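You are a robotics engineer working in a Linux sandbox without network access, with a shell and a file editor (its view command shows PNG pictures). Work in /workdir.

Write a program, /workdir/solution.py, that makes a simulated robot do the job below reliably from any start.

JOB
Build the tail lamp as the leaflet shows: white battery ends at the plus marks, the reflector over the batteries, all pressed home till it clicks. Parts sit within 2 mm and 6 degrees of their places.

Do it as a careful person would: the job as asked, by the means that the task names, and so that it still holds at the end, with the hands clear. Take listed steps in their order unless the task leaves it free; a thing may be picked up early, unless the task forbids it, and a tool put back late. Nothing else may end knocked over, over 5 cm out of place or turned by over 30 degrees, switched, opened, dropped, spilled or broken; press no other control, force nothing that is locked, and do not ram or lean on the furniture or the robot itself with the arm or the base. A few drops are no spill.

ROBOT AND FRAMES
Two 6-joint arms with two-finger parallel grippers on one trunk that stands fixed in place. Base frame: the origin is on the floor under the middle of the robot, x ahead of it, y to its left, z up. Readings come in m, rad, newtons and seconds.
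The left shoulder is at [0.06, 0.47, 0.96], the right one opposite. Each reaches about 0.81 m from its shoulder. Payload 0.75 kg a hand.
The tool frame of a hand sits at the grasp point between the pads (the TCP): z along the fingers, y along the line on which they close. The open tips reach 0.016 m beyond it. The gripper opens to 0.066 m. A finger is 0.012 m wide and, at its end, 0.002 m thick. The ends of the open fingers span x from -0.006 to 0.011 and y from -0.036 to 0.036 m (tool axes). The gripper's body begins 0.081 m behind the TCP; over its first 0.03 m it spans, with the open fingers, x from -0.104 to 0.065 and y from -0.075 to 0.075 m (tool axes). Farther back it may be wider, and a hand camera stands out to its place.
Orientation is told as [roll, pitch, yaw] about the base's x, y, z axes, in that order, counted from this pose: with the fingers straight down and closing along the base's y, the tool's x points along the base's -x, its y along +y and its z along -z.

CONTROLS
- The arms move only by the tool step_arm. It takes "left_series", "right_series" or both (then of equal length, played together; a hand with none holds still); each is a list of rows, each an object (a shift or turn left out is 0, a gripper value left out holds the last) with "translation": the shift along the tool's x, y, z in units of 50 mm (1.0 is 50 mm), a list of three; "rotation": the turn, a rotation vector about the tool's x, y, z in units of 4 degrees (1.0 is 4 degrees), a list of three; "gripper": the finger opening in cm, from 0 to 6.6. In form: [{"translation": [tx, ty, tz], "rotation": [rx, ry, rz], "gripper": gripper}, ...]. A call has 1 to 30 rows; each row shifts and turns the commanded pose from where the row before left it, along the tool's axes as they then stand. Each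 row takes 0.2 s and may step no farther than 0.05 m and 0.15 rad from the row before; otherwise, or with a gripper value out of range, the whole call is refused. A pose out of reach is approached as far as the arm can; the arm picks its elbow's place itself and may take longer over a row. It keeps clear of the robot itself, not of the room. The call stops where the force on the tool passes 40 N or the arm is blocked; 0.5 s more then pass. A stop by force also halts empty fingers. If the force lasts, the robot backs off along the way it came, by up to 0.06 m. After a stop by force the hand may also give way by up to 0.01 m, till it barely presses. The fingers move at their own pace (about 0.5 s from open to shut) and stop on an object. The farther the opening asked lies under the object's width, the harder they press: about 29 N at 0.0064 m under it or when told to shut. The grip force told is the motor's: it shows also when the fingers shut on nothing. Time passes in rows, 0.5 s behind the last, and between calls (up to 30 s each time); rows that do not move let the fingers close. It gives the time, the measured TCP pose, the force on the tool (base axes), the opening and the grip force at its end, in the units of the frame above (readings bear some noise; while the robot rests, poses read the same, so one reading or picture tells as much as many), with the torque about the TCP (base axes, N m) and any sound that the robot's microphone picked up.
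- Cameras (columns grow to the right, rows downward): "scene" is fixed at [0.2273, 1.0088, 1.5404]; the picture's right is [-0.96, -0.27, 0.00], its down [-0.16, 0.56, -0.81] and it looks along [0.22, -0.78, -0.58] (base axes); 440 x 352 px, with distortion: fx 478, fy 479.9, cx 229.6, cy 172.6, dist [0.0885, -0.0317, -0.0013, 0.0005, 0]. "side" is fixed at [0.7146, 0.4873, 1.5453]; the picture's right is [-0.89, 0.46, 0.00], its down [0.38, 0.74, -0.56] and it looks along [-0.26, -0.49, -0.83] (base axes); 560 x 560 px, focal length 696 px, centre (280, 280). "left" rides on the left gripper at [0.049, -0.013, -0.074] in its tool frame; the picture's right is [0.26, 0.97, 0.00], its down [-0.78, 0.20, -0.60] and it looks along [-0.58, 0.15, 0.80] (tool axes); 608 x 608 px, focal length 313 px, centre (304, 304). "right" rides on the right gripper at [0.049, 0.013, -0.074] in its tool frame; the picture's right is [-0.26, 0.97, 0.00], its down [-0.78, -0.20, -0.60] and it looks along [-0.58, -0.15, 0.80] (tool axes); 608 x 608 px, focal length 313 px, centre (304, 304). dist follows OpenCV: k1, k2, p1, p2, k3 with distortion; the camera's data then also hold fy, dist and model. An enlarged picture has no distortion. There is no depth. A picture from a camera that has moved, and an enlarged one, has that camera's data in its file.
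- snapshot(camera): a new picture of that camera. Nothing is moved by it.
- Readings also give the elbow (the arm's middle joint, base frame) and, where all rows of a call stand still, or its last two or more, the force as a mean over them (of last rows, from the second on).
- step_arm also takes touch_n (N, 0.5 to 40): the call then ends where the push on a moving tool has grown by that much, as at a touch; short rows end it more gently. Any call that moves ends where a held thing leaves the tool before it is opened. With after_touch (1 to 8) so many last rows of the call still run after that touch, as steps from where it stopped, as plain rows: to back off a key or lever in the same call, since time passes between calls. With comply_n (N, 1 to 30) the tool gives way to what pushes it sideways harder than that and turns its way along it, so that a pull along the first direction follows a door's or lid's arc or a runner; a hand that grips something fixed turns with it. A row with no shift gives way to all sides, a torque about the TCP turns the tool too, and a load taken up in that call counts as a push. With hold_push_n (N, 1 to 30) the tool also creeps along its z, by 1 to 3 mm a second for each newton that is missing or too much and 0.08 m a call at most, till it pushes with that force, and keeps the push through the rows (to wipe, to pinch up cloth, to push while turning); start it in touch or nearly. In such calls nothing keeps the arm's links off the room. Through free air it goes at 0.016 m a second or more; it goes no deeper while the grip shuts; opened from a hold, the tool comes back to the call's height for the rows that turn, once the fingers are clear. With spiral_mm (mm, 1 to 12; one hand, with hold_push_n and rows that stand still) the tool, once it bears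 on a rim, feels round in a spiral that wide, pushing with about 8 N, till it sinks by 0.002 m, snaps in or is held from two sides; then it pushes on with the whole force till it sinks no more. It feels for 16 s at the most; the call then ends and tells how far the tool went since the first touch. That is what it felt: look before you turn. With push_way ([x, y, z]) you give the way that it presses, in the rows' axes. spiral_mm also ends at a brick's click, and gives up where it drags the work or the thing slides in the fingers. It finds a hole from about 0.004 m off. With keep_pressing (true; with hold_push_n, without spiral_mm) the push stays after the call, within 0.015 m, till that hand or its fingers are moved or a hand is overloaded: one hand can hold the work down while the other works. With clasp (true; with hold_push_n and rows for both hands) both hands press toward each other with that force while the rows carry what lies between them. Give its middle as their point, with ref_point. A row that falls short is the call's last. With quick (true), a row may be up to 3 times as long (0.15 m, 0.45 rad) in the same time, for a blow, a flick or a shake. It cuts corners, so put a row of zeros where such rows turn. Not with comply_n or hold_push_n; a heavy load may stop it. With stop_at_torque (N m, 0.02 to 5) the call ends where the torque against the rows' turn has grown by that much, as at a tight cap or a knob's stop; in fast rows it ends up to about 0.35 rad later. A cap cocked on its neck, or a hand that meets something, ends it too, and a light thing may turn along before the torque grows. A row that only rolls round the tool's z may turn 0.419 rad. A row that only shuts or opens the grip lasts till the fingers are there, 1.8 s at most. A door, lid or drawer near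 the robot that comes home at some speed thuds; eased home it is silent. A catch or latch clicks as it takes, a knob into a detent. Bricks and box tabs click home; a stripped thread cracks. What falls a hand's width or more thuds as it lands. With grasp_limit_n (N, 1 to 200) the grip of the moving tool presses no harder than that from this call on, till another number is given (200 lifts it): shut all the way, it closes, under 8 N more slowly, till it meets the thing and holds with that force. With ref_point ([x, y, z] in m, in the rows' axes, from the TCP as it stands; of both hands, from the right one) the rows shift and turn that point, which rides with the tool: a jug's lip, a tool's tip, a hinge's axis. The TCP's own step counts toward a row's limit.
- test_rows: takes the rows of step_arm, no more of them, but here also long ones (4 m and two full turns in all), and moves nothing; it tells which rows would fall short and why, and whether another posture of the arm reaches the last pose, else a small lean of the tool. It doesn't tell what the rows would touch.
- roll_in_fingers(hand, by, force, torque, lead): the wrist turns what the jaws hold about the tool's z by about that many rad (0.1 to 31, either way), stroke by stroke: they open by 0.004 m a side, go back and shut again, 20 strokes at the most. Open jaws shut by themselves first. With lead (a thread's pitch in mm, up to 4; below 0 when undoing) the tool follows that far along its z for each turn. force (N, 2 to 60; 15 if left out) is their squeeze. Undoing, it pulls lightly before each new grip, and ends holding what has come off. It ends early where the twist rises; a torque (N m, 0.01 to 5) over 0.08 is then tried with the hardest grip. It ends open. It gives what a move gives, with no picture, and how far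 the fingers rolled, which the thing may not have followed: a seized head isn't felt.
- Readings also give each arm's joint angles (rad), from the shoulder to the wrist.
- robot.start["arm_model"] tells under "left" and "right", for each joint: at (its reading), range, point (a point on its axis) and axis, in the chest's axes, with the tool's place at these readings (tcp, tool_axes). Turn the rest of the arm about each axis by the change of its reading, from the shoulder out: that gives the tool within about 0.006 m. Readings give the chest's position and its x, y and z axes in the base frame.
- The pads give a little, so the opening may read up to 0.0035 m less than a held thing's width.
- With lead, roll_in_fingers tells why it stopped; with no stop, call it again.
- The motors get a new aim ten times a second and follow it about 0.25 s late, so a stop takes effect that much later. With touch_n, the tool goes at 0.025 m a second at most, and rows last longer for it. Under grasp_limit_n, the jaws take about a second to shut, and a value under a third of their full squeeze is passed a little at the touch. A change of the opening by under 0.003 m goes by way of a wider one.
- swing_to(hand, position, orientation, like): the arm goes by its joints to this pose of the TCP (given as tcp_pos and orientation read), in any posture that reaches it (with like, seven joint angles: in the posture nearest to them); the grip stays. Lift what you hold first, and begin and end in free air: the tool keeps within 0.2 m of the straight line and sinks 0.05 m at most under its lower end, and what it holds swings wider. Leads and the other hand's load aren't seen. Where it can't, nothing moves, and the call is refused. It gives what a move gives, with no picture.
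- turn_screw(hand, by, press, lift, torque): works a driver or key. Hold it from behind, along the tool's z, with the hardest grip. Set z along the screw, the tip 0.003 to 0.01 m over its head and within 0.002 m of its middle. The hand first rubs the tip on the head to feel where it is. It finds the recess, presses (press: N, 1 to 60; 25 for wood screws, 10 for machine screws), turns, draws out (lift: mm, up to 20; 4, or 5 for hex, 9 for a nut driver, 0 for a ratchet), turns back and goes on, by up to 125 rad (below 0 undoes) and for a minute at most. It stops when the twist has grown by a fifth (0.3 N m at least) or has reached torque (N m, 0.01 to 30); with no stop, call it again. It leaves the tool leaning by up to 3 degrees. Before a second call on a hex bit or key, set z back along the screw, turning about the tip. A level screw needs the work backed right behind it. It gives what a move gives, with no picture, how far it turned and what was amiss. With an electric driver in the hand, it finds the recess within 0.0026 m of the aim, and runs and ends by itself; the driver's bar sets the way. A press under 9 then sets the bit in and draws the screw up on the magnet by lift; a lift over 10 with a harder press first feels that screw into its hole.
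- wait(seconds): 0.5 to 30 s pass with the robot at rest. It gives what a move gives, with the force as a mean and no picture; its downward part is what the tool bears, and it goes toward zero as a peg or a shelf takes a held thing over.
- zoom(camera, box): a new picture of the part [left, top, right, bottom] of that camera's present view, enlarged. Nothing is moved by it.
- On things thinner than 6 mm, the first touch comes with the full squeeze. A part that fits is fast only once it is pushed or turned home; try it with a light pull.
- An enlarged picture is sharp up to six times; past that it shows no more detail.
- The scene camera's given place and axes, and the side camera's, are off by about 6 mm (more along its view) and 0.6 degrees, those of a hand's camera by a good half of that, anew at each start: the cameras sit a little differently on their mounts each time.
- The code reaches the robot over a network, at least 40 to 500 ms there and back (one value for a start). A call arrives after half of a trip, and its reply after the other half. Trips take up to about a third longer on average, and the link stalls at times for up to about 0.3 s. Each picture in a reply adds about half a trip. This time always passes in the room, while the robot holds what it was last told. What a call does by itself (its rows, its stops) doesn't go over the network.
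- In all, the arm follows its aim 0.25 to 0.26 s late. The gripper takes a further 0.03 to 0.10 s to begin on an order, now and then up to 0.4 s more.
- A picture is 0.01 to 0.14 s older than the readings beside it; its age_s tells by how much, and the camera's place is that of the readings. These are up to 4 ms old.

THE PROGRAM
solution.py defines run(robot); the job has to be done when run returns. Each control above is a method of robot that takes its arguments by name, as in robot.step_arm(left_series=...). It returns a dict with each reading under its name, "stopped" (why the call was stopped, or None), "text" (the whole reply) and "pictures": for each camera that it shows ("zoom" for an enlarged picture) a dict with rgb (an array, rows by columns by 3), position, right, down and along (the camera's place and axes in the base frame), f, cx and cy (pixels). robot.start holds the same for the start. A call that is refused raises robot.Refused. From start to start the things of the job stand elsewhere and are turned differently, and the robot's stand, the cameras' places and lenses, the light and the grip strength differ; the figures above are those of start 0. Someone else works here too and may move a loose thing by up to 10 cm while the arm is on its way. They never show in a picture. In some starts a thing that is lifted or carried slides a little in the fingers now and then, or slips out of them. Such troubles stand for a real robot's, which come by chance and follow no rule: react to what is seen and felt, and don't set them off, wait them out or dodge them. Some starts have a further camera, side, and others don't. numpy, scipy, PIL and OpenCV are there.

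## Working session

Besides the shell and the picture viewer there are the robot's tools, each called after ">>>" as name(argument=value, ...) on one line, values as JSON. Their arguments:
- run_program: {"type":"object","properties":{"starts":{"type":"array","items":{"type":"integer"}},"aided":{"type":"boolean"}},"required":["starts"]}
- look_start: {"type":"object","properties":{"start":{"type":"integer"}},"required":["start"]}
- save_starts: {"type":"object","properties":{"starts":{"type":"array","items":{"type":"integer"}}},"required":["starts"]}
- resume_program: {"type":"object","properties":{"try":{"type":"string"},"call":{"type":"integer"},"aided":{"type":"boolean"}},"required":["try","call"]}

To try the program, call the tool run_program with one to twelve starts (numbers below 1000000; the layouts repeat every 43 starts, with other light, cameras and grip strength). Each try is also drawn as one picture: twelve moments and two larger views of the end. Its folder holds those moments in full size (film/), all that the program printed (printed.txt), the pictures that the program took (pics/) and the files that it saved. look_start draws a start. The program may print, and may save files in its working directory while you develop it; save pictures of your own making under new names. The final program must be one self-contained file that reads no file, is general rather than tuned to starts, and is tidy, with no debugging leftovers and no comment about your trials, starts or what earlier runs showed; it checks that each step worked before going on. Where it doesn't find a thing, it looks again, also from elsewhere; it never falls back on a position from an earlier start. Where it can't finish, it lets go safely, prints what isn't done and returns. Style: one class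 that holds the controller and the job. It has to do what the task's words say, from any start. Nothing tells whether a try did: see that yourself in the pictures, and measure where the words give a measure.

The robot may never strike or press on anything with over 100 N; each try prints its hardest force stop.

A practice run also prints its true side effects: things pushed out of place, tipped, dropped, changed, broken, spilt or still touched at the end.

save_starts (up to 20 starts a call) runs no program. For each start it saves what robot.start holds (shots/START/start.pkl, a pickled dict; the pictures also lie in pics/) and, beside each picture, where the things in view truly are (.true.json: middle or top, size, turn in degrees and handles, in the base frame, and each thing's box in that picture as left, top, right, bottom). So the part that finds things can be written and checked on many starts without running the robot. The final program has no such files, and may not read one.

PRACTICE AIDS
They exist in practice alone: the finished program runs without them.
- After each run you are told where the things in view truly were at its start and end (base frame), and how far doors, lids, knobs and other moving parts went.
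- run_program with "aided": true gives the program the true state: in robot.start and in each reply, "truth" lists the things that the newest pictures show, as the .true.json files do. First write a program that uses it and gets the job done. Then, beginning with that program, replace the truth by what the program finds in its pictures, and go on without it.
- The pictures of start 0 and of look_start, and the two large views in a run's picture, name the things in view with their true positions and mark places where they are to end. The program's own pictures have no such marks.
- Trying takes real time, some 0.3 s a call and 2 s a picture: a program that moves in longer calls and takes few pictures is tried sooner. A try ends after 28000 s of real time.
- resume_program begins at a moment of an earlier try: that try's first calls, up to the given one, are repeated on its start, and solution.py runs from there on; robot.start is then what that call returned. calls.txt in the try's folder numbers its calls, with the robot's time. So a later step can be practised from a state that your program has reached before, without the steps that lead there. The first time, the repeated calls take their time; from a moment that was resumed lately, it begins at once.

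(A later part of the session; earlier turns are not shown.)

```bash
cd /workdir && cat src/job.py
```

```text
from plan import *

# ---------------------------------------------------------------- the controller and the job

STIFFNESS = np.array([43, 265, 227, 10, 37, 10])  # N m per rad
SAG = np.array([0, 12, 6, 3.3, 3.3, 0]) / STIFFNESS  # rad per m of lever
FRICTION = np.array([4, 12, 9, 1, 1, 4]) * 1e-3  # rad that a sliding joint trails its aim
SCATTER = np.array([1.5, 3, 4, 2, 3.5, 3]) * 1e-3  # rad round the place where it comes to rest
RUN_UP = np.array([6, 8, 10, 12, 14, 14]) * 1e-3  # rad that make sure that it breaks loose
SWING, LIFT, NOD = 0, 1, 4  # the shoulder's two joints and the wrist's pitch
CARRY_HEIGHT = 50 * MM
WORK_AREA = np.array([[0.1, -0.4], [0.74, 0.45]])
# Where the hands look from: the arm, its fingertips' x and y (mm) and its lean (degrees).
LOOKOUTS = [[(0, 300, 170, -4), (0, 370, 170, 4), (0, 440, 170, 12), (1, 300, -90, -4), (1, 370, -90, 4), (1, 440, -90, 12)],
            [(1, 250, -190, -8), (1, 360, -200, 0), (1, 460, -180, 14), (1, 370, -60, 8),
             (0, 250, 70, -8), (0, 370, 80, 8), (0, 330, 290, 0), (0, 450, 260, 14)]]


def lifted(T, height):
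    return pose(z=height) @ T


def apart(a, b):
    return np.linalg.norm(a[:2, 3] - b[:2, 3])


def turn_between(a, b):
    return abs(wrap(yaw_of(a) - yaw_of(b)))


def in_units(tolerance, miss):
    """A miss in units of a tolerance: six sizes, or six allowed deviations as columns."""
    return np.linalg.solve(np.diag(tolerance) if tolerance.ndim == 1 else tolerance, miss)


def gripper_row(opening):
    return {"gripper": float(np.clip(opening * 100, 0, 6.6))}


class LampBuilder:
    def __init__(self, robot):
        self.robot = robot
        start = robot.start
        chest = frame(np.array(start["chest axes"]).T, start["chest position"])
        self.arms = [
            SimpleNamespace(name=name, index=index, chain=chain_of(start["arm_model"][name], chest), errors=np.zeros(18),
                            lag=np.c_[np.zeros(6), SAG, FRICTION], lens=view_of(start["pictures"][name]),
                            lag_doubt=np.array([np.diag([4e-3, 0.3 * s, 0.3 * f + 1e-3]) ** 2 for s, f in zip(SAG, FRICTION)]),
                            held=None, parked=False, eye_fits=[])
            for index, name in enumerate(("left", "right"))]
        self.parts = [SimpleNamespace(name=name, kind=KINDS[name], pose=None, spot=None, home=None)
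                      for name in ["base"] + [s.name for s in STEPS]]
        self.lamp = self.parts[0]
        self.steps = list(STEPS)
        self.table = TABLE_GUESS
        self.sightings, self.boards, self.ground = [], {}, np.zeros((0, 2))
        self.failed_grasps = []
        self.landmark = None
        self.clicks = 0
        self.note(start)
        for arm in self.arms:
            arm.aim = arm.q.copy()
            arm.eye = arm.given_eye = inv(forward(arm.chain, arm.q)[0]) @ arm.lens.read

    # ------------------------------------------------------------ moving

    def note(self, reply):
        for arm in self.arms:
            turn = Rotation.from_euler("xyz", reply[f"{arm.name}_orientation"]).as_matrix()
            q = np.array(reply[f"{arm.name}_joint angles"])[JOINTS]
            T, moves = forward(arm.chain, q)
            miss = gap(frame(turn @ TOOL_DOWN, reply[f"{arm.name}_tcp_pos"]), T)
            weight = np.array([15, 15, 15, 1, 1, 1]) ** 2
            arm.q = q + np.linalg.solve(moves.T * weight @ moves + np.eye(6), moves.T * weight @ miss)
            arm.width = reply[f"{arm.name}_width"]
        self.clicks += any(sound in str(reply.get("heard")) for sound in ("snap", "click"))

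    def play(self, arm, rows):
        """Run rows on one arm. Returns whether nothing stopped it."""
        reply = self.robot.step_arm(**{f"{arm.name}_series": rows})
        self.note(reply)
        if reply["stopped"]:
            arm.aim = self.aim_for(arm, arm.q)
            arm.lag_doubt[:, 0, 0] += 1e-4
        return not reply["stopped"]

    def check_hold(self, arm):
        part = arm.held
        if part and arm.width < max(part.grasp.width - 5 * MM, 0.5 * MM):
            part.pose = part.home if apart(self.tool(arm) @ part.grip, part.home) < 10 * MM else None
            arm.held = None
            raise RuntimeError(f"the {part.name} is not in the fingers")

    def tool(self, arm):
        return true_tool(arm, arm.q)[0]

    def lag_terms(self, arm, q, ways):
        """What a joint's lag behind its aim grows with: a bias, the weight's lever and the way it slides."""
        return np.c_[np.ones(6), forward(arm.chain, q)[1][2], ways]

    def aim_for(self, arm, q, ways=np.zeros(6)):
        return q + (arm.lag * self.lag_terms(arm, q, ways)).sum(1)

    def drive(self, arm, aims, opening=None, speed=25 * MM):
        """Lead the joints' aims through the given angles. Returns whether nothing stopped the arm."""
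        path = [arm.aim]
        for aim in aims:
            change = aim - path[-1]
            moves = forward(arm.chain, aim)[1] @ change
            count = max(np.linalg.norm(moves[:3]) / speed, np.linalg.norm(moves[3:]) / 0.1, np.abs(change).max() / 0.1)
            path += list(np.linspace(path[-1], aim, int(count) + 2)[1:])
        poses = [forward(arm.chain, aim)[0] for aim in path + path[-1:]]
        steps = [twist(inv(a) @ b) for a, b in zip(poses, poses[1:])]
        rows = [{"translation": (s[:3] / (50 * MM)).tolist(), "rotation": (s[3:] / (4 * DEG)).tolist()} for s in steps]
        if opening is not None:
            rows[0].update(gripper_row(opening))
        arm.parked = False
        for first in range(0, len(rows), 30):
            free = self.play(arm, rows[first:first + 30])
            if free:
                arm.aim = path[min(first + 30, len(path) - 1)]
            self.check_hold(arm)
            if not free:
                return False
        return True

    def follow(self, arm, path, opening=None, speed=25 * MM, touching=False):
        """Take the joints along a path and, in free air, learn how far they trail their aims."""
        changes = np.diff([arm.q, *path], axis=0)
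        ways = np.sign(changes) * (np.abs(changes) > 1e-3)
        aims = [self.aim_for(arm, q, way) for q, way in zip([arm.q, *path], [ways[0], *ways])]
        arm.lag_doubt[:, 0, 0] += (5e-4 + min(0.01 * np.abs(path[-1] - arm.q).max(), 4e-3)) ** 2
        if not self.drive(arm, aims, opening, speed):
            return False
        terms = self.lag_terms(arm, arm.q, ways[-1])
        for j in np.flatnonzero(ways[-1] * (not touching)):
            spread = arm.lag_doubt[j] @ terms[j]
            gain = spread / (terms[j] @ spread + SCATTER[j] ** 2)
            arm.lag[j] += gain * np.clip(arm.aim[j] - arm.q[j] - arm.lag[j] @ terms[j], -0.02, 0.02)
            arm.lag_doubt[j] -= np.outer(gain, spread)
        return True

    def miss_of(self, arm, goal, point):
        """How far a point of the tool (its pose in the tool frame) is from its goal, in the goal's axes."""
        T, moves = true_tool(arm, arm.q)
        here, back = T @ point, np.kron(np.eye(2), goal[:3, :3].T)
        moves = moves[:, :6]
        moves[:3] += np.cross(moves[3:].T, here[:3, 3] - T[:3, 3]).T
        return back @ gap(goal, here), back @ moves

    def is_at(self, arm, goal, point, tolerance):
        return np.all(np.abs(in_units(tolerance, self.miss_of(arm, goal, point)[0])) < 1)

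    def nudge(self, arm, goal, point, tolerance, joints=None):
        """Correct a small miss with as few joints as will do, since each one that moves adds scatter.

        Where the joints are given, the move may touch something and is slow."""
        miss, moves = self.miss_of(arm, goal, point)
        lifts = (goal[:3, :3] @ moves[:3])[2]
        miss, moves = in_units(tolerance, miss), in_units(tolerance, moves)
        choices = []
        for bits in [sum(1 << j for j in joints)] if joints else range(1, 64):
            used = (bits >> np.arange(6)) & 1
            slope = moves * used
            change = np.linalg.solve(slope.T @ slope + 30 * np.eye(6), slope.T @ miss)
            choices.append((((miss - slope @ change) ** 2).sum() + 0.03 * ((slope * SCATTER) ** 2).sum() + 0.1 * used.sum(),
                            bits, change))
        change = min(choices)[2]
        change /= max(np.abs(change).max() / 0.08, 1)
        ways = np.sign(np.where(np.abs(lifts) > 0.1, -lifts, change)) * (change != 0)
        run_up = np.where(change * ways > RUN_UP, 0, ways * (np.minimum(change * ways, 0) - RUN_UP))
        path = [arm.q + run_up, arm.q + change]
        return self.follow(arm, path if run_up.any() else path[1:], speed=(3 if joints else 5) * MM, touching=bool(joints))

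    def home_in(self, arm, goal, point, tolerance, tries=10, joints=None):
        """Nudge until the readings put a point of the tool at its goal."""
        for _ in range(tries):
            if self.is_at(arm, goal, point, tolerance):
                return True
            self.nudge(arm, goal, point, tolerance, joints)
        return self.is_at(arm, goal, point, tolerance)

    def bear_down(self, arm, force, point):
        """Aim so that a point of the tool pushes straight down with a force."""
        here = pose(*(self.tool(arm) @ point)[:3, 3])
        lifts = self.miss_of(arm, here, point)[1][2]
        rest = self.aim_for(arm, arm.q, -np.sign(lifts) * (np.abs(lifts) > 0.1))
        return self.drive(arm, [rest - force * lifts / STIFFNESS], speed=3 * MM)

    def relax(self, arm):
        self.drive(arm, [self.aim_for(arm, arm.q)], speed=6 * MM)

    def grip(self, arm, opening):
        self.play(arm, [gripper_row(opening), {}, {}])

    def joints(self, arm, goal):
        q = read_joints(arm, goal)
        if q is None:
            raise RuntimeError(f"a pose is out of the {arm.name} arm's reach")
        return q

    def glide(self, arm, goal, opening=None, speed=8 * MM, touching=False):
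        """Move the tool along a short, nearly straight way."""
        q = self.joints(arm, goal)
        if np.abs(q - arm.q).max() > 1:
            return self.travel(arm, goal, opening)
        return self.follow(arm, [q], opening, speed, touching)

    def raised(self, arm, q, height):
        """Joint angles with the tool higher up: straight above if that is in reach, else by the shoulder alone."""
        T, moves = true_tool(arm, q)
        above = read_joints(arm, lifted(T, height))
        return above if above is not None and np.abs(above - q).max() < 1 else q + np.eye(6)[LIFT] * height / moves[2, LIFT]

    def rise(self, arm, height):
        self.follow(arm, [self.raised(arm, arm.q, height)], speed=6 * MM, touching=True)

    def travel(self, arm, goal, opening=None):
        """Move the tool to a pose by a way that stays above the things on the table."""
        points = hand_points(arm.width)
        if arm.held:
            points = np.vstack([points, carry(arm.held.grip, corners(arm.held.kind))])

        def high(q):
            lack = self.table + CARRY_HEIGHT - carry(true_tool(arm, q)[0], points)[:, 2].min()
            return self.raised(arm, q, lack) if lack > 0 else q

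        end = self.joints(arm, goal)
        first, last = high(arm.q), high(end)
        way = [high(q) for q in np.linspace(first, last, int(np.abs(last - first).max() / 0.15) + 2)] + [end]
        way = [q for q, before in zip(way, [arm.q] + way) if np.abs(q - before).max() > 5e-3]
        if not self.follow(arm, way or [end], opening):
            raise RuntimeError(f"the {arm.name} arm was stopped on its way")
        return True

    def park(self, arm):
        if not arm.parked:
            self.travel(arm, pinch(250, 400 * (1 - 2 * arm.index), 950, np.pi))
            arm.parked = True

    def make_room(self, arm):
        self.park(self.arms[1 - arm.index])

    # ------------------------------------------------------------ seeing

    def picture(self, arm, points=None):
        """A new view of a hand's camera, enlarged round the given points (camera frame)."""
        if points is not None:
            lens = arm.lens
            pixels = np.clip(project(lens, points), 0, lens.size)
            low, high = pixels.min(0), pixels.max(0)
            side = int(np.clip((high - low).max() + 30, 110, lens.size.min()))
            left, top = np.clip((low + high - side) / 2, 0, lens.size - side).astype(int).tolist()
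            if side < 0.85 * lens.size.min():
                box = [left, top, left + side, top + side]
                return view_of(self.robot.zoom(camera=arm.name, box=box)["pictures"]["zoom"])
        return view_of(self.robot.snapshot(camera=arm.name)["pictures"][arm.name])

    def find_fingertips(self, arm, view):
        """Measure where the hand's camera truly sits from the open fingers that it shows."""
        fingers = moved(shape([fingers_shape(arm.width).edges], []), inv(arm.given_eye))
        arm.eye_fits.append(best_fit(view, fingers, np.eye(4), np.array([2.5, 2.5, 4.5, 5, 5, 5]) * MM, tries=14))
        arm.eye = arm.given_eye @ inv(max(arm.eye_fits, key=merit).T)

    def camera(self, arm):
        return self.tool(arm) @ arm.eye

    def covers(self, arm, with_held=True):
        """The solids of the fingers and of what they hold, in the camera's frame."""
        solids = moved(fingers_shape(arm.width), inv(arm.eye)).solids
        if arm.held and with_held:
            solids += moved(arm.held.kind.form, inv(arm.eye) @ arm.held.grip).solids
        return solids

    def levels(self, part):
        """The heights over the table at which a part may lie flat."""
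        return [level * MM for level in ([BOARDS[part.name][0]] if part.name in BOARDS else []) + [-part.kind.foot]]

    def record(self, arm, q, part, fit):
        """Keep a sighting of a resting part, in place of any from the same posture."""
        if part.spot is None:
            T = true_tool(arm, q)[0] @ arm.eye @ fit.T
            level = min(self.levels(part), key=lambda height: abs(T[2, 3] - self.table - height))
            slack = doubt(1000, 0.7, 0.3, 90) * [1, 1, 1, 20 if part.name == "battery" else 1, 1, 1]
            part.spot = SimpleNamespace(pose=T, height=level, slack=slack)
        self.sightings = [s for s in self.sightings
                          if s.spot is not part.spot or s.arm is not arm or np.abs(s.q - q).max() > 0.03]
        self.sightings.append(SimpleNamespace(arm=arm, q=q, spot=part.spot, T=fit.T, weight=fit.weight))

    def calibrate(self):
        self.table = adjust(self.arms, self.sightings, self.table)
        for part in self.parts:
            if part.spot and part.pose is not None:
                part.pose = part.spot.pose

    def fit_either_end(self, view, part, guess, spread, covers, tries):
        ends = [guess, guess @ pose(yaw=np.pi)] if part.name in ("base", "lens") else [guess]
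        return max((best_fit(view, part.kind.form, end, spread, covers, tries) for end in ends), key=merit)

    def sight(self, arm, part, far):
        """Find a resting part near its known pose, from afar or close by. Returns whether it is there."""
< truncated lines 302-518 >
                value = np.minimum(value, moving.min(0))
        return move if np.isfinite(value[0]) else None

    def remoteness(self, part):
        return holding_costs(self.arms, GRASPS[part.name], part.pose[None]).min()

    def best_pull(self, part):
        """The arm, the closed fingers' pose on a part and the place to slide it to, where a grasp reaches it better."""
        obstacles = self.obstacles(part)
        pulls = [grasp(0, part.kind.top, yaw, lean, 0) for yaw in range(0, 360, 30) for lean in (0, 16, 28, 38, 46)]
        ways = np.array([(r * np.cos(a), r * np.sin(a), 0) for r in (30, 45, 60, 80, 100) for a in np.arange(24) * 15 * DEG]) * MM
        ends, halfway = (np.array([pose(*share * way) @ part.pose for way in ways]) for share in (1, 0.5))
        free = has_room(part.name, ends, self.ground, obstacles, (6, 12)) & has_room(part.name, halfway, self.ground, obstacles, (2, 2))
        costs = holding_costs(self.arms, pulls, np.concatenate([[part.pose], ends]))
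        remote = holding_costs(self.arms, GRASPS[part.name], ends).min(0)
        costs = (costs[:, :1] + costs[:, 1:] + np.tile([crowding(g, part.pose, obstacles) for g in pulls], 2)[:, None]
                 + 3 * remote + 10 * np.linalg.norm(ways, axis=1))
        costs[:, ~free | (remote > self.remoteness(part) - 0.3)] = np.inf
        row, column = np.unravel_index(costs.argmin(), costs.shape)
        if not np.isfinite(costs[row, column]):
            return None
        return self.arms[row // len(pulls)], pulls[row % len(pulls)], ends[column]

    # ------------------------------------------------------------ handling

    def look_at(self, arm, part, tool_in_part):
        """Look at a part from above a pose of the tool. Returns whether it lay where it was thought to."""
        expected = part.pose
        lack = part.kind.top * MM + 45 * MM - carry(tool_in_part, TIP)[2]
        self.make_room(arm)
        for more in (0, 50 * MM):
            self.travel(arm, lifted(expected @ tool_in_part, lack + more), WIDE_OPEN)
            if self.sight(arm, part, far=True):
                return apart(part.pose, expected) < 20 * MM and turn_between(part.pose, expected) < 12 * DEG
        part.pose = part.spot = None
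        raise RuntimeError(f"the {part.name} is not where it was")

    def touch_down(self, arm, goal, point, depth):
        """Lower a point of the tool past a goal, by some depth at most, till something bears it."""
        for below in np.arange(2.5 * MM, depth, 3 * MM):
            self.glide(arm, lifted(goal, -below) @ inv(point), speed=3 * MM, touching=True)
            if (self.tool(arm) @ point)[2, 3] > goal[2, 3] - below + 2 * MM:
                return

    def pick(self, arm, part, held):
        """Take a part up with a grasp and measure it in the fingers."""
        point = inv(held.tool) @ held.point
        hover = part.kind.top * MM - held.point[2, 3] + 7 * MM

        def above(height):
            return lifted(part.pose @ held.point, height)

        self.glide(arm, above(hover) @ inv(point))
        self.home_in(arm, above(hover), point, doubt(2, 3, 1.5, 1.5))
        if not self.sight(arm, part, far=False):
            raise RuntimeError(f"the {part.name} can't be made out from close by")
        if held.width + 14 * MM < WIDE_OPEN:
            self.grip(arm, held.width + 14 * MM)
        self.home_in(arm, above(hover), point, doubt(1, 3, 1.2, 1))
        if held.point[2, 3] + part.spot.height < MM:
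            self.touch_down(arm, above(-held.point[2, 3]), point, 7 * MM)
            self.relax(arm)
            down = self.is_at(arm, above(0), point, doubt(4, 4, 4, 4))
        else:
            self.glide(arm, above(0.5 * MM) @ inv(point), speed=4 * MM, touching=True)
            depth = 1.0 if part.name in ("circuit board", "seal", "reflector") else 1.5
            down = (self.is_at(arm, above(0), point, doubt(5, 4.5, 4, 4))
                    and self.home_in(arm, above(0), point, doubt(2.8, depth, 2.5, 2.5), 8))
        if not down:
            raise RuntimeError(f"the fingers didn't get round the {part.name}")
        slid = twist(held.tool @ inv(self.tool(arm)) @ part.pose)
        across = np.abs(held.tool[:3, 1]) > 0.7
        part.grip = inv(held.tool) @ untwist(slid * np.r_[~across, across])
        self.grip(arm, 0)
        if abs(arm.width - held.width + MM) > 3 * MM or arm.width < 0.5 * MM:
            part.spot = None
            raise RuntimeError(f"the fingers didn't close on the {part.name}")
        if part.home is None or not self.is_on_lamp(part):
            part.home = part.pose
        arm.held, part.grasp, part.spot, part.plainness = part, held, None, None
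        self.rise(arm, 25 * MM)
        self.measure_held(arm)

    def draw_nearer(self, arm, part, pull, end):
        """Slide a part over the table with the closed fingertips pressed on its top."""
        way, point = end[:3, 3] - part.pose[:3, 3], inv(pull.tool) @ pull.point
        start = part.pose @ pull.point
        self.glide(arm, lifted(start, 8 * MM) @ inv(point), 0)
        self.home_in(arm, lifted(start, 8 * MM), point, doubt(1.5, 3, 3, 3), 4)
        self.touch_down(arm, start, point, 17 * MM)
        start = lifted(start, (self.tool(arm) @ point - start)[2, 3] - 12 * MM)
        path = [self.joints(arm, pose(*share * way) @ start @ inv(point)) for share in np.linspace(0, 1, 5)]
        self.follow(arm, path, speed=6 * MM, touching=True)
        part.pose, part.spot = pose(*way) @ part.pose, None
        self.relax(arm)
        self.rise(arm, 25 * MM)
        self.look_at(arm, part, pull.tool)

    def is_on_lamp(self, part):
        return part is not self.lamp and clearance(part.pose[:3, 3], [(self.lamp.pose, self.lamp.kind.half, 0)]) < 0

    def let_go(self, arm, room):
        """Open the fingers by some room and lift them off."""
        part = arm.held
        self.relax(arm)
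        part.pose, arm.held = self.tool(arm) @ part.grip, None
        self.grip(arm, part.grasp.width + room)
        self.rise(arm, 22 * MM)
        self.follow(arm, [self.raised(arm, arm.q, 25 * MM)], WIDE_OPEN)

    def put_down(self, arm, place):
        part = arm.held
        self.travel(arm, lifted(place, 14 * MM) @ inv(part.grip))
        self.measure_held(arm)
        self.home_in(arm, lifted(place, 7 * MM), part.grip, doubt(1.5, 2.5, 1.5, 2), 6)
        self.touch_down(arm, place, part.grip, 7 * MM)
        self.let_go(arm, 10 * MM)
        part.pose = pose(*part.pose[:2, 3], place[2, 3], yaw_of(part.pose))
        if not self.sight(arm, part, far=True):
            part.pose = None

    def lower_into_seat(self, arm, step):
        """One try at bringing the held part down past what guides it. Returns its shift (mm) from the seat.

        The shoulder alone lowers it, along an arc from which it can't stray. A part that goes round the wall
        hooks that with its farthest corner first and draws the lamp into line."""
        part, lamp = arm.held, self.lamp
        arc = self.miss_of(arm, lamp.pose @ step.seat, part.grip)[1][:, LIFT]
        arc /= arc[2]
        lead, meeting = np.sign(arc[:2]) * (step.dip > 0), step.entry + step.dip
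        pitch, roll = step.dip / (2 * part.kind.half) * lead * [1, -1]

        def on_arc(height, aside=1.3):
            way = arc[:2] * (height - meeting) + aside * lead
            return lamp.pose @ step.seat @ shift(*way, height) @ pose(pitch=pitch, roll=roll)

        def within(across, up, turns):
            box = np.diag(np.r_[across * MM, across * MM, 0, turns])
            box[:, 2] = arc * up * MM
            return box

        def height_now():
            return -self.miss_of(arm, lamp.pose @ step.seat, part.grip)[0][2] / MM

        def sink(height):
            self.follow(arm, [arm.q + np.eye(6)[LIFT] * (height - height_now()) * MM / true_tool(arm, arm.q)[1][2, LIFT]],
                        speed=1.5 * MM, touching=True)

        def settle(drawn):
            goal = lamp.pose @ step.seat @ shift(*drawn)
            self.follow(arm, [self.joints(arm, goal @ inv(part.grip))], speed=1.5 * MM, touching=True)

        hover, loose = meeting + 3.5, np.ones(3)
        turns = np.minimum(np.r_[0.45 / part.kind.half[::-1], 0.7 * step.play / part.kind.half.max()], 1.2 * DEG)
        self.glide(arm, on_arc(hover + 1) @ inv(part.grip), speed=4 * MM)
        for _ in range(5):
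            self.home_in(arm, on_arc(hover), part.grip, within(step.play, 2.2, turns))
            self.compare(arm)
            if self.is_at(arm, on_arc(hover), part.grip, 1.3 * within(step.play, 2.2, turns)):
                break
        if step.dip:
            hook = step.entry + 0.35 * step.dip
            self.home_in(arm, on_arc(hook), part.grip, within(50, 0.25 * step.dip, loose), 7, [LIFT])
            self.nudge(arm, on_arc(height_now(), -1.4), part.grip, doubt(1, 9, 9, 9), [SWING, NOD])
            sink(step.dip - 1.5)
            drawn = 1.2 * lead + self.miss_of(arm, lamp.pose @ step.seat, part.grip)[0][:2] / MM
            settle(-drawn)
            lamp.pose = lamp.pose @ shift(*-drawn)
        else:
            sink(step.entry - 4)
            if 3 < height_now() < step.entry - 1.5:
                settle((0, 0))
        self.compare(arm, far=True)
        return -self.miss_of(arm, lamp.pose @ step.seat, part.grip)[0][:3] / MM

    def press_home(self, arm, step, clicks):
        """Press harder and harder till a click beyond the given count is heard. Returns whether the part is home."""
        for force in (6, 12, 19) if step.clicks else (10,):
            if self.clicks == clicks:
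                self.bear_down(arm, force, arm.held.grip)
        self.relax(arm)
        return self.clicks > clicks or not step.clicks

    def fit_in(self, arm, step):
        """Bring the held part to its seat and press it home."""
        part, lamp, clicks = arm.held, self.lamp, self.clicks

        def high():
            return lamp.pose @ step.seat @ shift(z=step.entry + step.dip + 14)

        self.travel(arm, high() @ inv(part.grip))
        for _ in range(7):
            self.compare(arm, far=True)
            self.home_in(arm, high(), part.grip, doubt(2.5, 14, 2, 2), 4)
            x, y, height = self.lower_into_seat(arm, step)
            inside = height < max(step.entry - 1.8, 3) and max(abs(x), abs(y)) < 1.8
            if (inside or self.clicks > clicks) and self.press_home(arm, step, clicks):
                break
            self.rise(arm, (step.entry + step.dip + 12 - min(height, step.entry)) * MM)
        else:
            raise RuntimeError(f"the {part.name} didn't go home")
        self.let_go(arm, 1.5 * MM if part.name == "circuit board" else 6 * MM)
        seat = step.seat if step.clicks else self.seat_seen(arm, part, step)
        lamp.kind = with_part(lamp.kind, part.name, seat)
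        if part.name == "mirror block":
            self.landmark = moved(part.kind.form, seat)
        del self.steps[0], self.parts[1]

    def seat_seen(self, arm, part, step):
        """Check by sight that a part which doesn't click is down in its place. Returns its pose in the lamp."""
        lamp, camera, covers, form = self.lamp, self.camera(arm), self.covers(arm), part.kind.form
        guess = inv(camera) @ lamp.pose
        view = self.picture(arm, carry(guess, corners(lamp.kind, 8)))
        body = best_fit(view, lamp.kind.form, guess, doubt(3.5, 1.5, 0.8, 2), covers + moved(form, guess @ step.seat).solids, 8)
        covers, seat = covers + moved(lamp.kind.form, body.T).solids, body.T @ step.seat
        fit = max((best_fit(view, form, seat @ shift(z=height), doubt(1, 1.5, 1.5, 1), covers, 4) for height in (0, step.entry)), key=merit)
        lamp.pose, lamp.spot, part.pose = camera @ body.T, None, camera @ fit.T
        off = np.abs(carry(inv(seat) @ fit.T, corners(part.kind)) - corners(part.kind)).max(0)
        if np.any(off > np.array([2.5, 2.5, 3.5]) * MM) or fit.score < part.kind.sharpness or body.score < 0.28:
            raise RuntimeError(f"the {part.name} is not seen down in its place")
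        return inv(body.T) @ best_fit(view, form, seat, doubt(0.7, 0.15, 0.2, 1.2), covers).T

    # ------------------------------------------------------------ the job

    def advance(self):
        """Make one move: fit the next part, or bring it or the lamp to a better place first."""
        self.survey()
        move, step = self.next_move(), self.steps[0]
        far = self.parts[1] if move else max(self.parts[:2], key=self.remoteness)
        pull = self.best_pull(far) if not move or self.remoteness(far) > 2 else None
        if pull:
            if self.look_at(pull[0], far, pull[1].tool):
                self.draw_nearer(pull[0], far, *pull[1:])
            return
        if not move:
            raise LookupError(f"there is no way to bring the {step.name} and the lamp together")
        part, arm, held, taken, target = move
        if turn_between(taken, part.pose) > np.pi / 2:
            part.pose, part.spot = taken, None
        self.failed_grasps.append((arm, held))
        if (target is not None or self.look_at(arm, self.lamp, step.seat @ held.tool)) and self.look_at(arm, part, held.tool):
            self.pick(arm, part, held)
            if target is None:
                self.fit_in(arm, step)
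            else:
                self.put_down(arm, target)
        self.failed_grasps.pop()

    def free_hands(self):
        """Put back what a hand holds, and lift both hands off."""
        for arm in self.arms:
            if arm.held:
                try:
                    self.put_down(arm, arm.held.home)
                except RuntimeError as trouble:
                    print(f"While putting back: {trouble}.")
                    if arm.held:
                        self.let_go(arm, 10 * MM)
            elif not arm.parked:
                self.relax(arm)
                self.grip(arm, max(arm.width + 8 * MM, 30 * MM))
                self.rise(arm, 30 * MM)

    def do_step(self):
        """Work on the next step till it is done."""
        step, troubles = self.steps[0], 0
        self.failed_grasps.clear()
        for _ in range(16):
            try:
                self.advance()
            except RuntimeError as trouble:
                print(f"Trouble: {trouble}.")
                troubles += 1
                self.free_hands()
            if step is not next(iter(self.steps), None):
                return
            if troubles > 7:
                break
        raise LookupError(f"the {step.name} could not be fitted")

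    def build(self):
        try:
            while self.steps:
                self.do_step()
        except LookupError as trouble:
            print(f"Giving up: {trouble}.")
        for arm in self.arms:
            self.park(arm)
        print(f"Not done: {', '.join(step.name for step in self.steps)}." if self.steps else "The lamp is built.")


def run(robot):
    LampBuilder(robot).build()
```

```bash
cd /workdir && sed -n 298,522p src/job.py
```

```text
        return max((best_fit(view, part.kind.form, end, spread, covers, tries) for end in ends), key=merit)

    def sight(self, arm, part, far):
        """Find a resting part near its known pose, from afar or close by. Returns whether it is there."""
        camera, covers, part_kind = self.camera(arm), self.covers(arm), part.kind
        guess = inv(camera) @ part.pose
        view = self.picture(arm, carry(guess, corners(part_kind, 16 if far else 5)))
        fits = [best_fit(view, part_kind.form, guess, doubt(4, 2.5, 1.2, 2.5) if far else doubt(1.5, 1, 0.7, 1), covers, 4)]
        if far or fits[0].score < part_kind.sharpness + 0.05:
            middle = part.pose[:2, 3]
            for _, place in likely_places(view, camera, clear_of(view, covers), part_kind, part.pose[2, 3],
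                                          middle - 25 * MM, middle + 25 * MM, 1):
                if (part_kind.turnable or part.name in ("base", "lens")) and turn_between(place, part.pose) > np.pi / 2:
                    place = place @ pose(yaw=np.pi)
                fits.append(best_fit(view, part_kind.form, inv(camera) @ place, doubt(3.5, 3, 1.5, 6), covers, 6))
        fit = max(fits, key=merit)
        if fit.score < part_kind.sharpness or fit.count < 40:
            return False
        if apart(camera @ fit.T, part.pose) > (12 if far else 4) * MM or turn_between(camera @ fit.T, part.pose) > 5 * DEG:
            part.spot = None
        self.record(arm, arm.q, part, fit)
        self.calibrate()
        part.pose = self.camera(arm) @ fit.T
        return True

    def candidates(self, arm, view, part, lenient):
        """Things in a view that have a part's colours and, enlarged, its edges."""
        camera, covers, found = self.camera(arm), self.covers(arm), []
        clear = clear_of(view, covers)
        for level in self.levels(part)[:2 if lenient else 1]:
            for likeness, place in likely_places(view, camera, clear, part.kind, self.table + level, *WORK_AREA, 3):
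                taken = any(other.pose is not None and apart(other.pose, place) < 12 * MM
                            for other in self.parts if other.name in (part.name, "lens"))
                if likeness < part.kind.likeness - 0.1 * lenient or taken or self.is_seated(part, place):
                    continue
                guess = inv(camera) @ place
                close = self.picture(arm, carry(guess, corners(part.kind, 8)))
                fit = self.fit_either_end(close, part, guess, doubt(6, 10, 4, 6), covers, 5)
                if fit.score > part.kind.sharpness and fit.count > 60:
                    found.append(SimpleNamespace(arm=arm, q=arm.q, fit=fit, pose=camera @ fit.T, level=level,
                                                 worth=fit.score + likeness))
        return found

    def is_seated(self, part, place):
        """Whether a place is that of a like part that already sits in the lamp."""
        return self.lamp.pose is not None and any(apart(self.lamp.pose @ s.seat, place) < 9 * MM and s.name == part.name
                                                  for s in STEPS[:len(STEPS) - len(self.steps)])

    def survey(self):
        """Look over the table for every part whose place is unknown, from other lookouts too if need be."""
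        for attempt, lookouts in enumerate(LOOKOUTS * 2):
            missing = [part for part in self.parts if part.pose is None]
            if not missing:
                return
            found, looks = {part.name: [] for part in missing}, []
            for index, x, y, lean in lookouts:
                arm = self.arms[index]
                self.make_room(arm)
                self.travel(arm, pinch(x, y, 1040 - 40 * (attempt // 2), np.pi, lean * DEG), WIDE_OPEN)
                view = self.picture(arm)
                if len(arm.eye_fits) < 3:
                    self.find_fingertips(arm, view)
                looks.append((view, arm, arm.q, self.covers(arm)))
                for name, part in {part.name: part for part in missing}.items():
                    found[name] += self.candidates(arm, view, part, lenient=attempt > 0 or len(self.ground) > 0)
            for part in missing:
                self.identify(part, found[part.name])
            self.calibrate()
            for part in missing:
                self.map_round(part)
            if len(missing) == len(STEPS) + 1 and len(self.ground):
                self.widen_ground([(view, true_tool(arm, q)[0] @ arm.eye, covers) for view, arm, q, covers in looks])
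        missing = [part.name for part in self.parts if part.pose is None]
        if missing:
            raise LookupError(f"not found: {', '.join(missing)}")

    def identify(self, part, found):
        """Take the best of the candidates for a part, with those that show the same thing."""
        def same(a, b):
            turn = turn_between(a.pose, b.pose)
            turn = min(turn, np.pi - turn) if part.kind.turnable else turn
            return apart(a.pose, b.pose) < (20 if a.arm is b.arm else 60) * MM and turn < 15 * DEG

        if not found:
            return
        best = max(found, key=lambda a: a.worth + 0.04 * min(sum(same(a, b) for b in found), 3))
        part.pose, part.spot = best.pose, None
        alike = [best] + [other for other in found if same(best, other) and other is not best]
        found[:] = [other for other in found if not same(best, other)]
        for other in alike:
            if turn_between(other.pose, best.pose) > np.pi / 2:
                flip = np.kron(np.eye(2), np.diag([-1, -1, 1]))
                other.fit.T, other.fit.weight = other.fit.T @ pose(yaw=np.pi), flip @ other.fit.weight @ flip
            self.record(other.arm, other.q, part, other.fit)
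        if not len(self.ground):
            part.spot.height = best.level

    def map_round(self, part):
        """Note the board under a part, and that there is table under both and toward the robot."""
        if part.pose is None:
            return
        things = [(part.pose, part.kind.half)]
        if part.name in ("battery", "circuit board") and part.spot.height > 12 * MM:
            _, middle, half = BOARDS[part.name]
            things.append((pose(*part.pose[:3, 3], yaw_of(part.pose)) @ shift(*middle), np.array(half, float)))
            self.boards[part.name] = (*things[-1], self.table + 10 * MM)
        for T, half in things:
            self.ground = np.vstack([self.ground, carry(T, np.c_[outline(*half), np.zeros(4)] * MM)[:, :2]])
        near, right, left = self.ground[:, 0].min(), self.ground[:, 1].min(), self.ground[:, 1].max()
        self.ground = np.vstack([self.ground, [near, right], [near, left]])

    def widen_ground(self, looks):
        """Extend the known ground to the left as far as the views show bare table."""
        near, left = self.ground[:, 0].min(), self.ground[:, 1].max()
        xs, ys = near + np.arange(5, 215, 4) * MM, left + np.arange(20, 180, 4) * MM
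        clean = bare_table(looks, np.stack(np.meshgrid(xs, ys, [self.table]), -1)[:, :, 0]).all(1)
        end = ys[np.argmin(np.r_[clean[:-1], False])] - 35 * MM
        if end > left:
            self.ground = np.vstack([self.ground, [near, end], [xs[-1] - 35 * MM, end]])

    def measure_held(self, arm, view=None):
        """Measure how the held part lies in the fingers. A slide counts only if the part is as plain as at first."""
        part, covers = arm.held, self.covers(arm, False)
        guess = inv(arm.eye) @ part.grip
        view = view or self.picture(arm, carry(guess, corners(part.kind, 5)))
        first = part.plainness is None
        plain = part.kind.sharpness + 0.08 if first else 0.85 * part.plainness
        fit = best_fit(view, part.kind.form, guess, doubt(1.5, 1.2, 2, 1) if first else doubt(0.25, 0.25, 0.4, 0.2), covers, 1 + 4 * first)
        if fit.score < plain:
            across = np.abs(part.grasp.tool[:3, 1])
            slid = best_fit(view, part.kind.form, guess, np.r_[(4 - 3 * across) * MM, (1.5 + 7 * across) * DEG], covers, 16)
            if slid.score > (fit.score if first else max(plain, 1.25 * fit.score)):
                fit = slid
        if fit.score < 0.75 * part.kind.sharpness:
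            raise RuntimeError(f"the {part.name} can't be made out in the fingers")
        if first:
            part.plainness = fit.score
        if first or fit.score > plain:
            part.grip = arm.eye @ fit.T

    def compare(self, arm, far=False):
        """Measure the held part and the lamp in one picture. Through the lens, the mirror block marks the lamp."""
        part, lamp, camera = arm.held, self.lamp, self.camera(arm)
        guess = inv(camera) @ lamp.pose
        view = self.picture(arm, np.vstack([carry(inv(arm.eye) @ part.grip, corners(part.kind)),
                                            carry(guess, corners(lamp.kind))]))
        red_on_red = part.name == "reflector" and (inv(lamp.pose) @ self.tool(arm) @ part.grip)[2, 3] < (lamp.kind.top + 7) * MM
        if not red_on_red:
            self.measure_held(arm, view)
        form, covers, good = lamp.kind.form, self.covers(arm), 0.33
        if part.name == "lens":
            form, good = self.landmark, 0.28
            covers = self.covers(arm, False) + moved(part.kind.form, inv(arm.eye) @ part.grip).solids[1:]
        fit = best_fit(view, form, guess, doubt(2.5, 1.2, 0.6, 1.2) if far else doubt(1.2, 0.6, 0.3, 0.6), covers, 3)
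        if fit.score < good:
            fit = max(fit, best_fit(view, form, guess, doubt(6, 1.2, 0.6, 4), covers, 24), key=merit)
        if fit.score < 0.75 * good or fit.count < 30:
            lamp.pose = lamp.spot = None
            raise RuntimeError("the lamp is not where it was")
        lamp.pose, lamp.spot = camera @ fit.T, None

    # ------------------------------------------------------------ planning

    def obstacles(self, part):
        others = [(other.pose, other.kind.half, other.pose[2, 3] + other.kind.top * MM)
                  for other in self.parts if other is not part]
        return others + list(self.boards.values())

    def handling(self, part):
        """The places where a part lies or may be put, and for each arm and grasp the cost of holding it there."""
        obstacles, grasps = self.obstacles(part), GRASPS[part.name]
        own = [part.pose, part.pose @ pose(yaw=np.pi)] if part.kind.turnable else [part.pose]
        places = np.concatenate([own, free_places(part.name, self.ground, obstacles, self.table)])
        costs = holding_costs(self.arms, grasps, places)
        below = [thing for thing in obstacles if clearance(part.pose[:3, 3], [thing]) > 0]
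        costs[:, :len(own)] += np.tile([[crowding(g, place, below) for place in own] for g in grasps], (2, 1))
        for row, (arm, g) in enumerate((arm, g) for arm in self.arms for g in grasps):
            costs[row] += 0.5 * sum(a is arm and b is g for a, b in self.failed_grasps)
            if part is self.lamp and not g.fits and len(self.steps) < len(STEPS) - 2:
                costs[row] = np.inf
        return places, costs, len(own)

    def choice(self, part, row):
        grasps = GRASPS[part.name]
        return self.arms[row // len(grasps)], grasps[row % len(grasps)]

    def fetching(self, part):
        """For each arm and grasp, the cost of getting a part so into the hand, and the first move toward that."""
        places, costs, own = self.handling(part)
        start = costs[:, :own].argmin(1)
        direct = costs[:, :own].min(1)
        firsts = [(row, places[start[row]], None) for row in range(len(costs))]
        if len(places) == own:
            return direct, firsts
        carried = direct[:, None] + costs[:, own:] + MOVE_COSTS[part.name]
        carrier = carried.argmin(0)
        relayed = carried.min(0) + costs[:, own:]
        for row, stop in enumerate(relayed.argmin(1)):
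            if relayed[row, stop] < direct[row]:
                firsts[row] = (carrier[stop], places[start[carrier[stop]]], places[own + stop])
        return np.minimum(direct, relayed.min(1)), firsts

    def next_move(self):
        """The first move of the cheapest way through the steps that are left: the part, the arm, the grasp,
        the part's pose as it is to be taken, and the place to put it (None for its seat)."""
        places, carrying, _ = self.handling(self.lamp)
        value = np.zeros(len(places))
        for step, part in zip(self.steps[::-1], self.parts[:0:-1]):
            fetch, firsts = self.fetching(part)
            grasps = GRASPS[part.name]
            fitting = holding_costs(self.arms, grasps, places @ step.seat, step.care) + fetch[:, None]
            fitting[~np.tile([g.fits for g in grasps], 2)] = np.inf
            value = value + np.minimum(fitting.min(0), 200 if step is not self.steps[0] else np.inf)
            row, taken, target = firsts[fitting[:, 0].argmin()]
            move = (part, *self.choice(part, row), taken, target)
            for _ in range(2):
                onward = carrying + value
                moving = carrying + onward.min(1)[:, None] + MOVE_COSTS["base"]
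                if moving[:, 0].min() < value[0]:
                    row = moving[:, 0].argmin()
                    move = (self.lamp, *self.choice(self.lamp, row), places[0], places[onward[row].argmin()])
                value = np.minimum(value, moving.min(0))
        return move if np.isfinite(value[0]) else None

    def remoteness(self, part):
```

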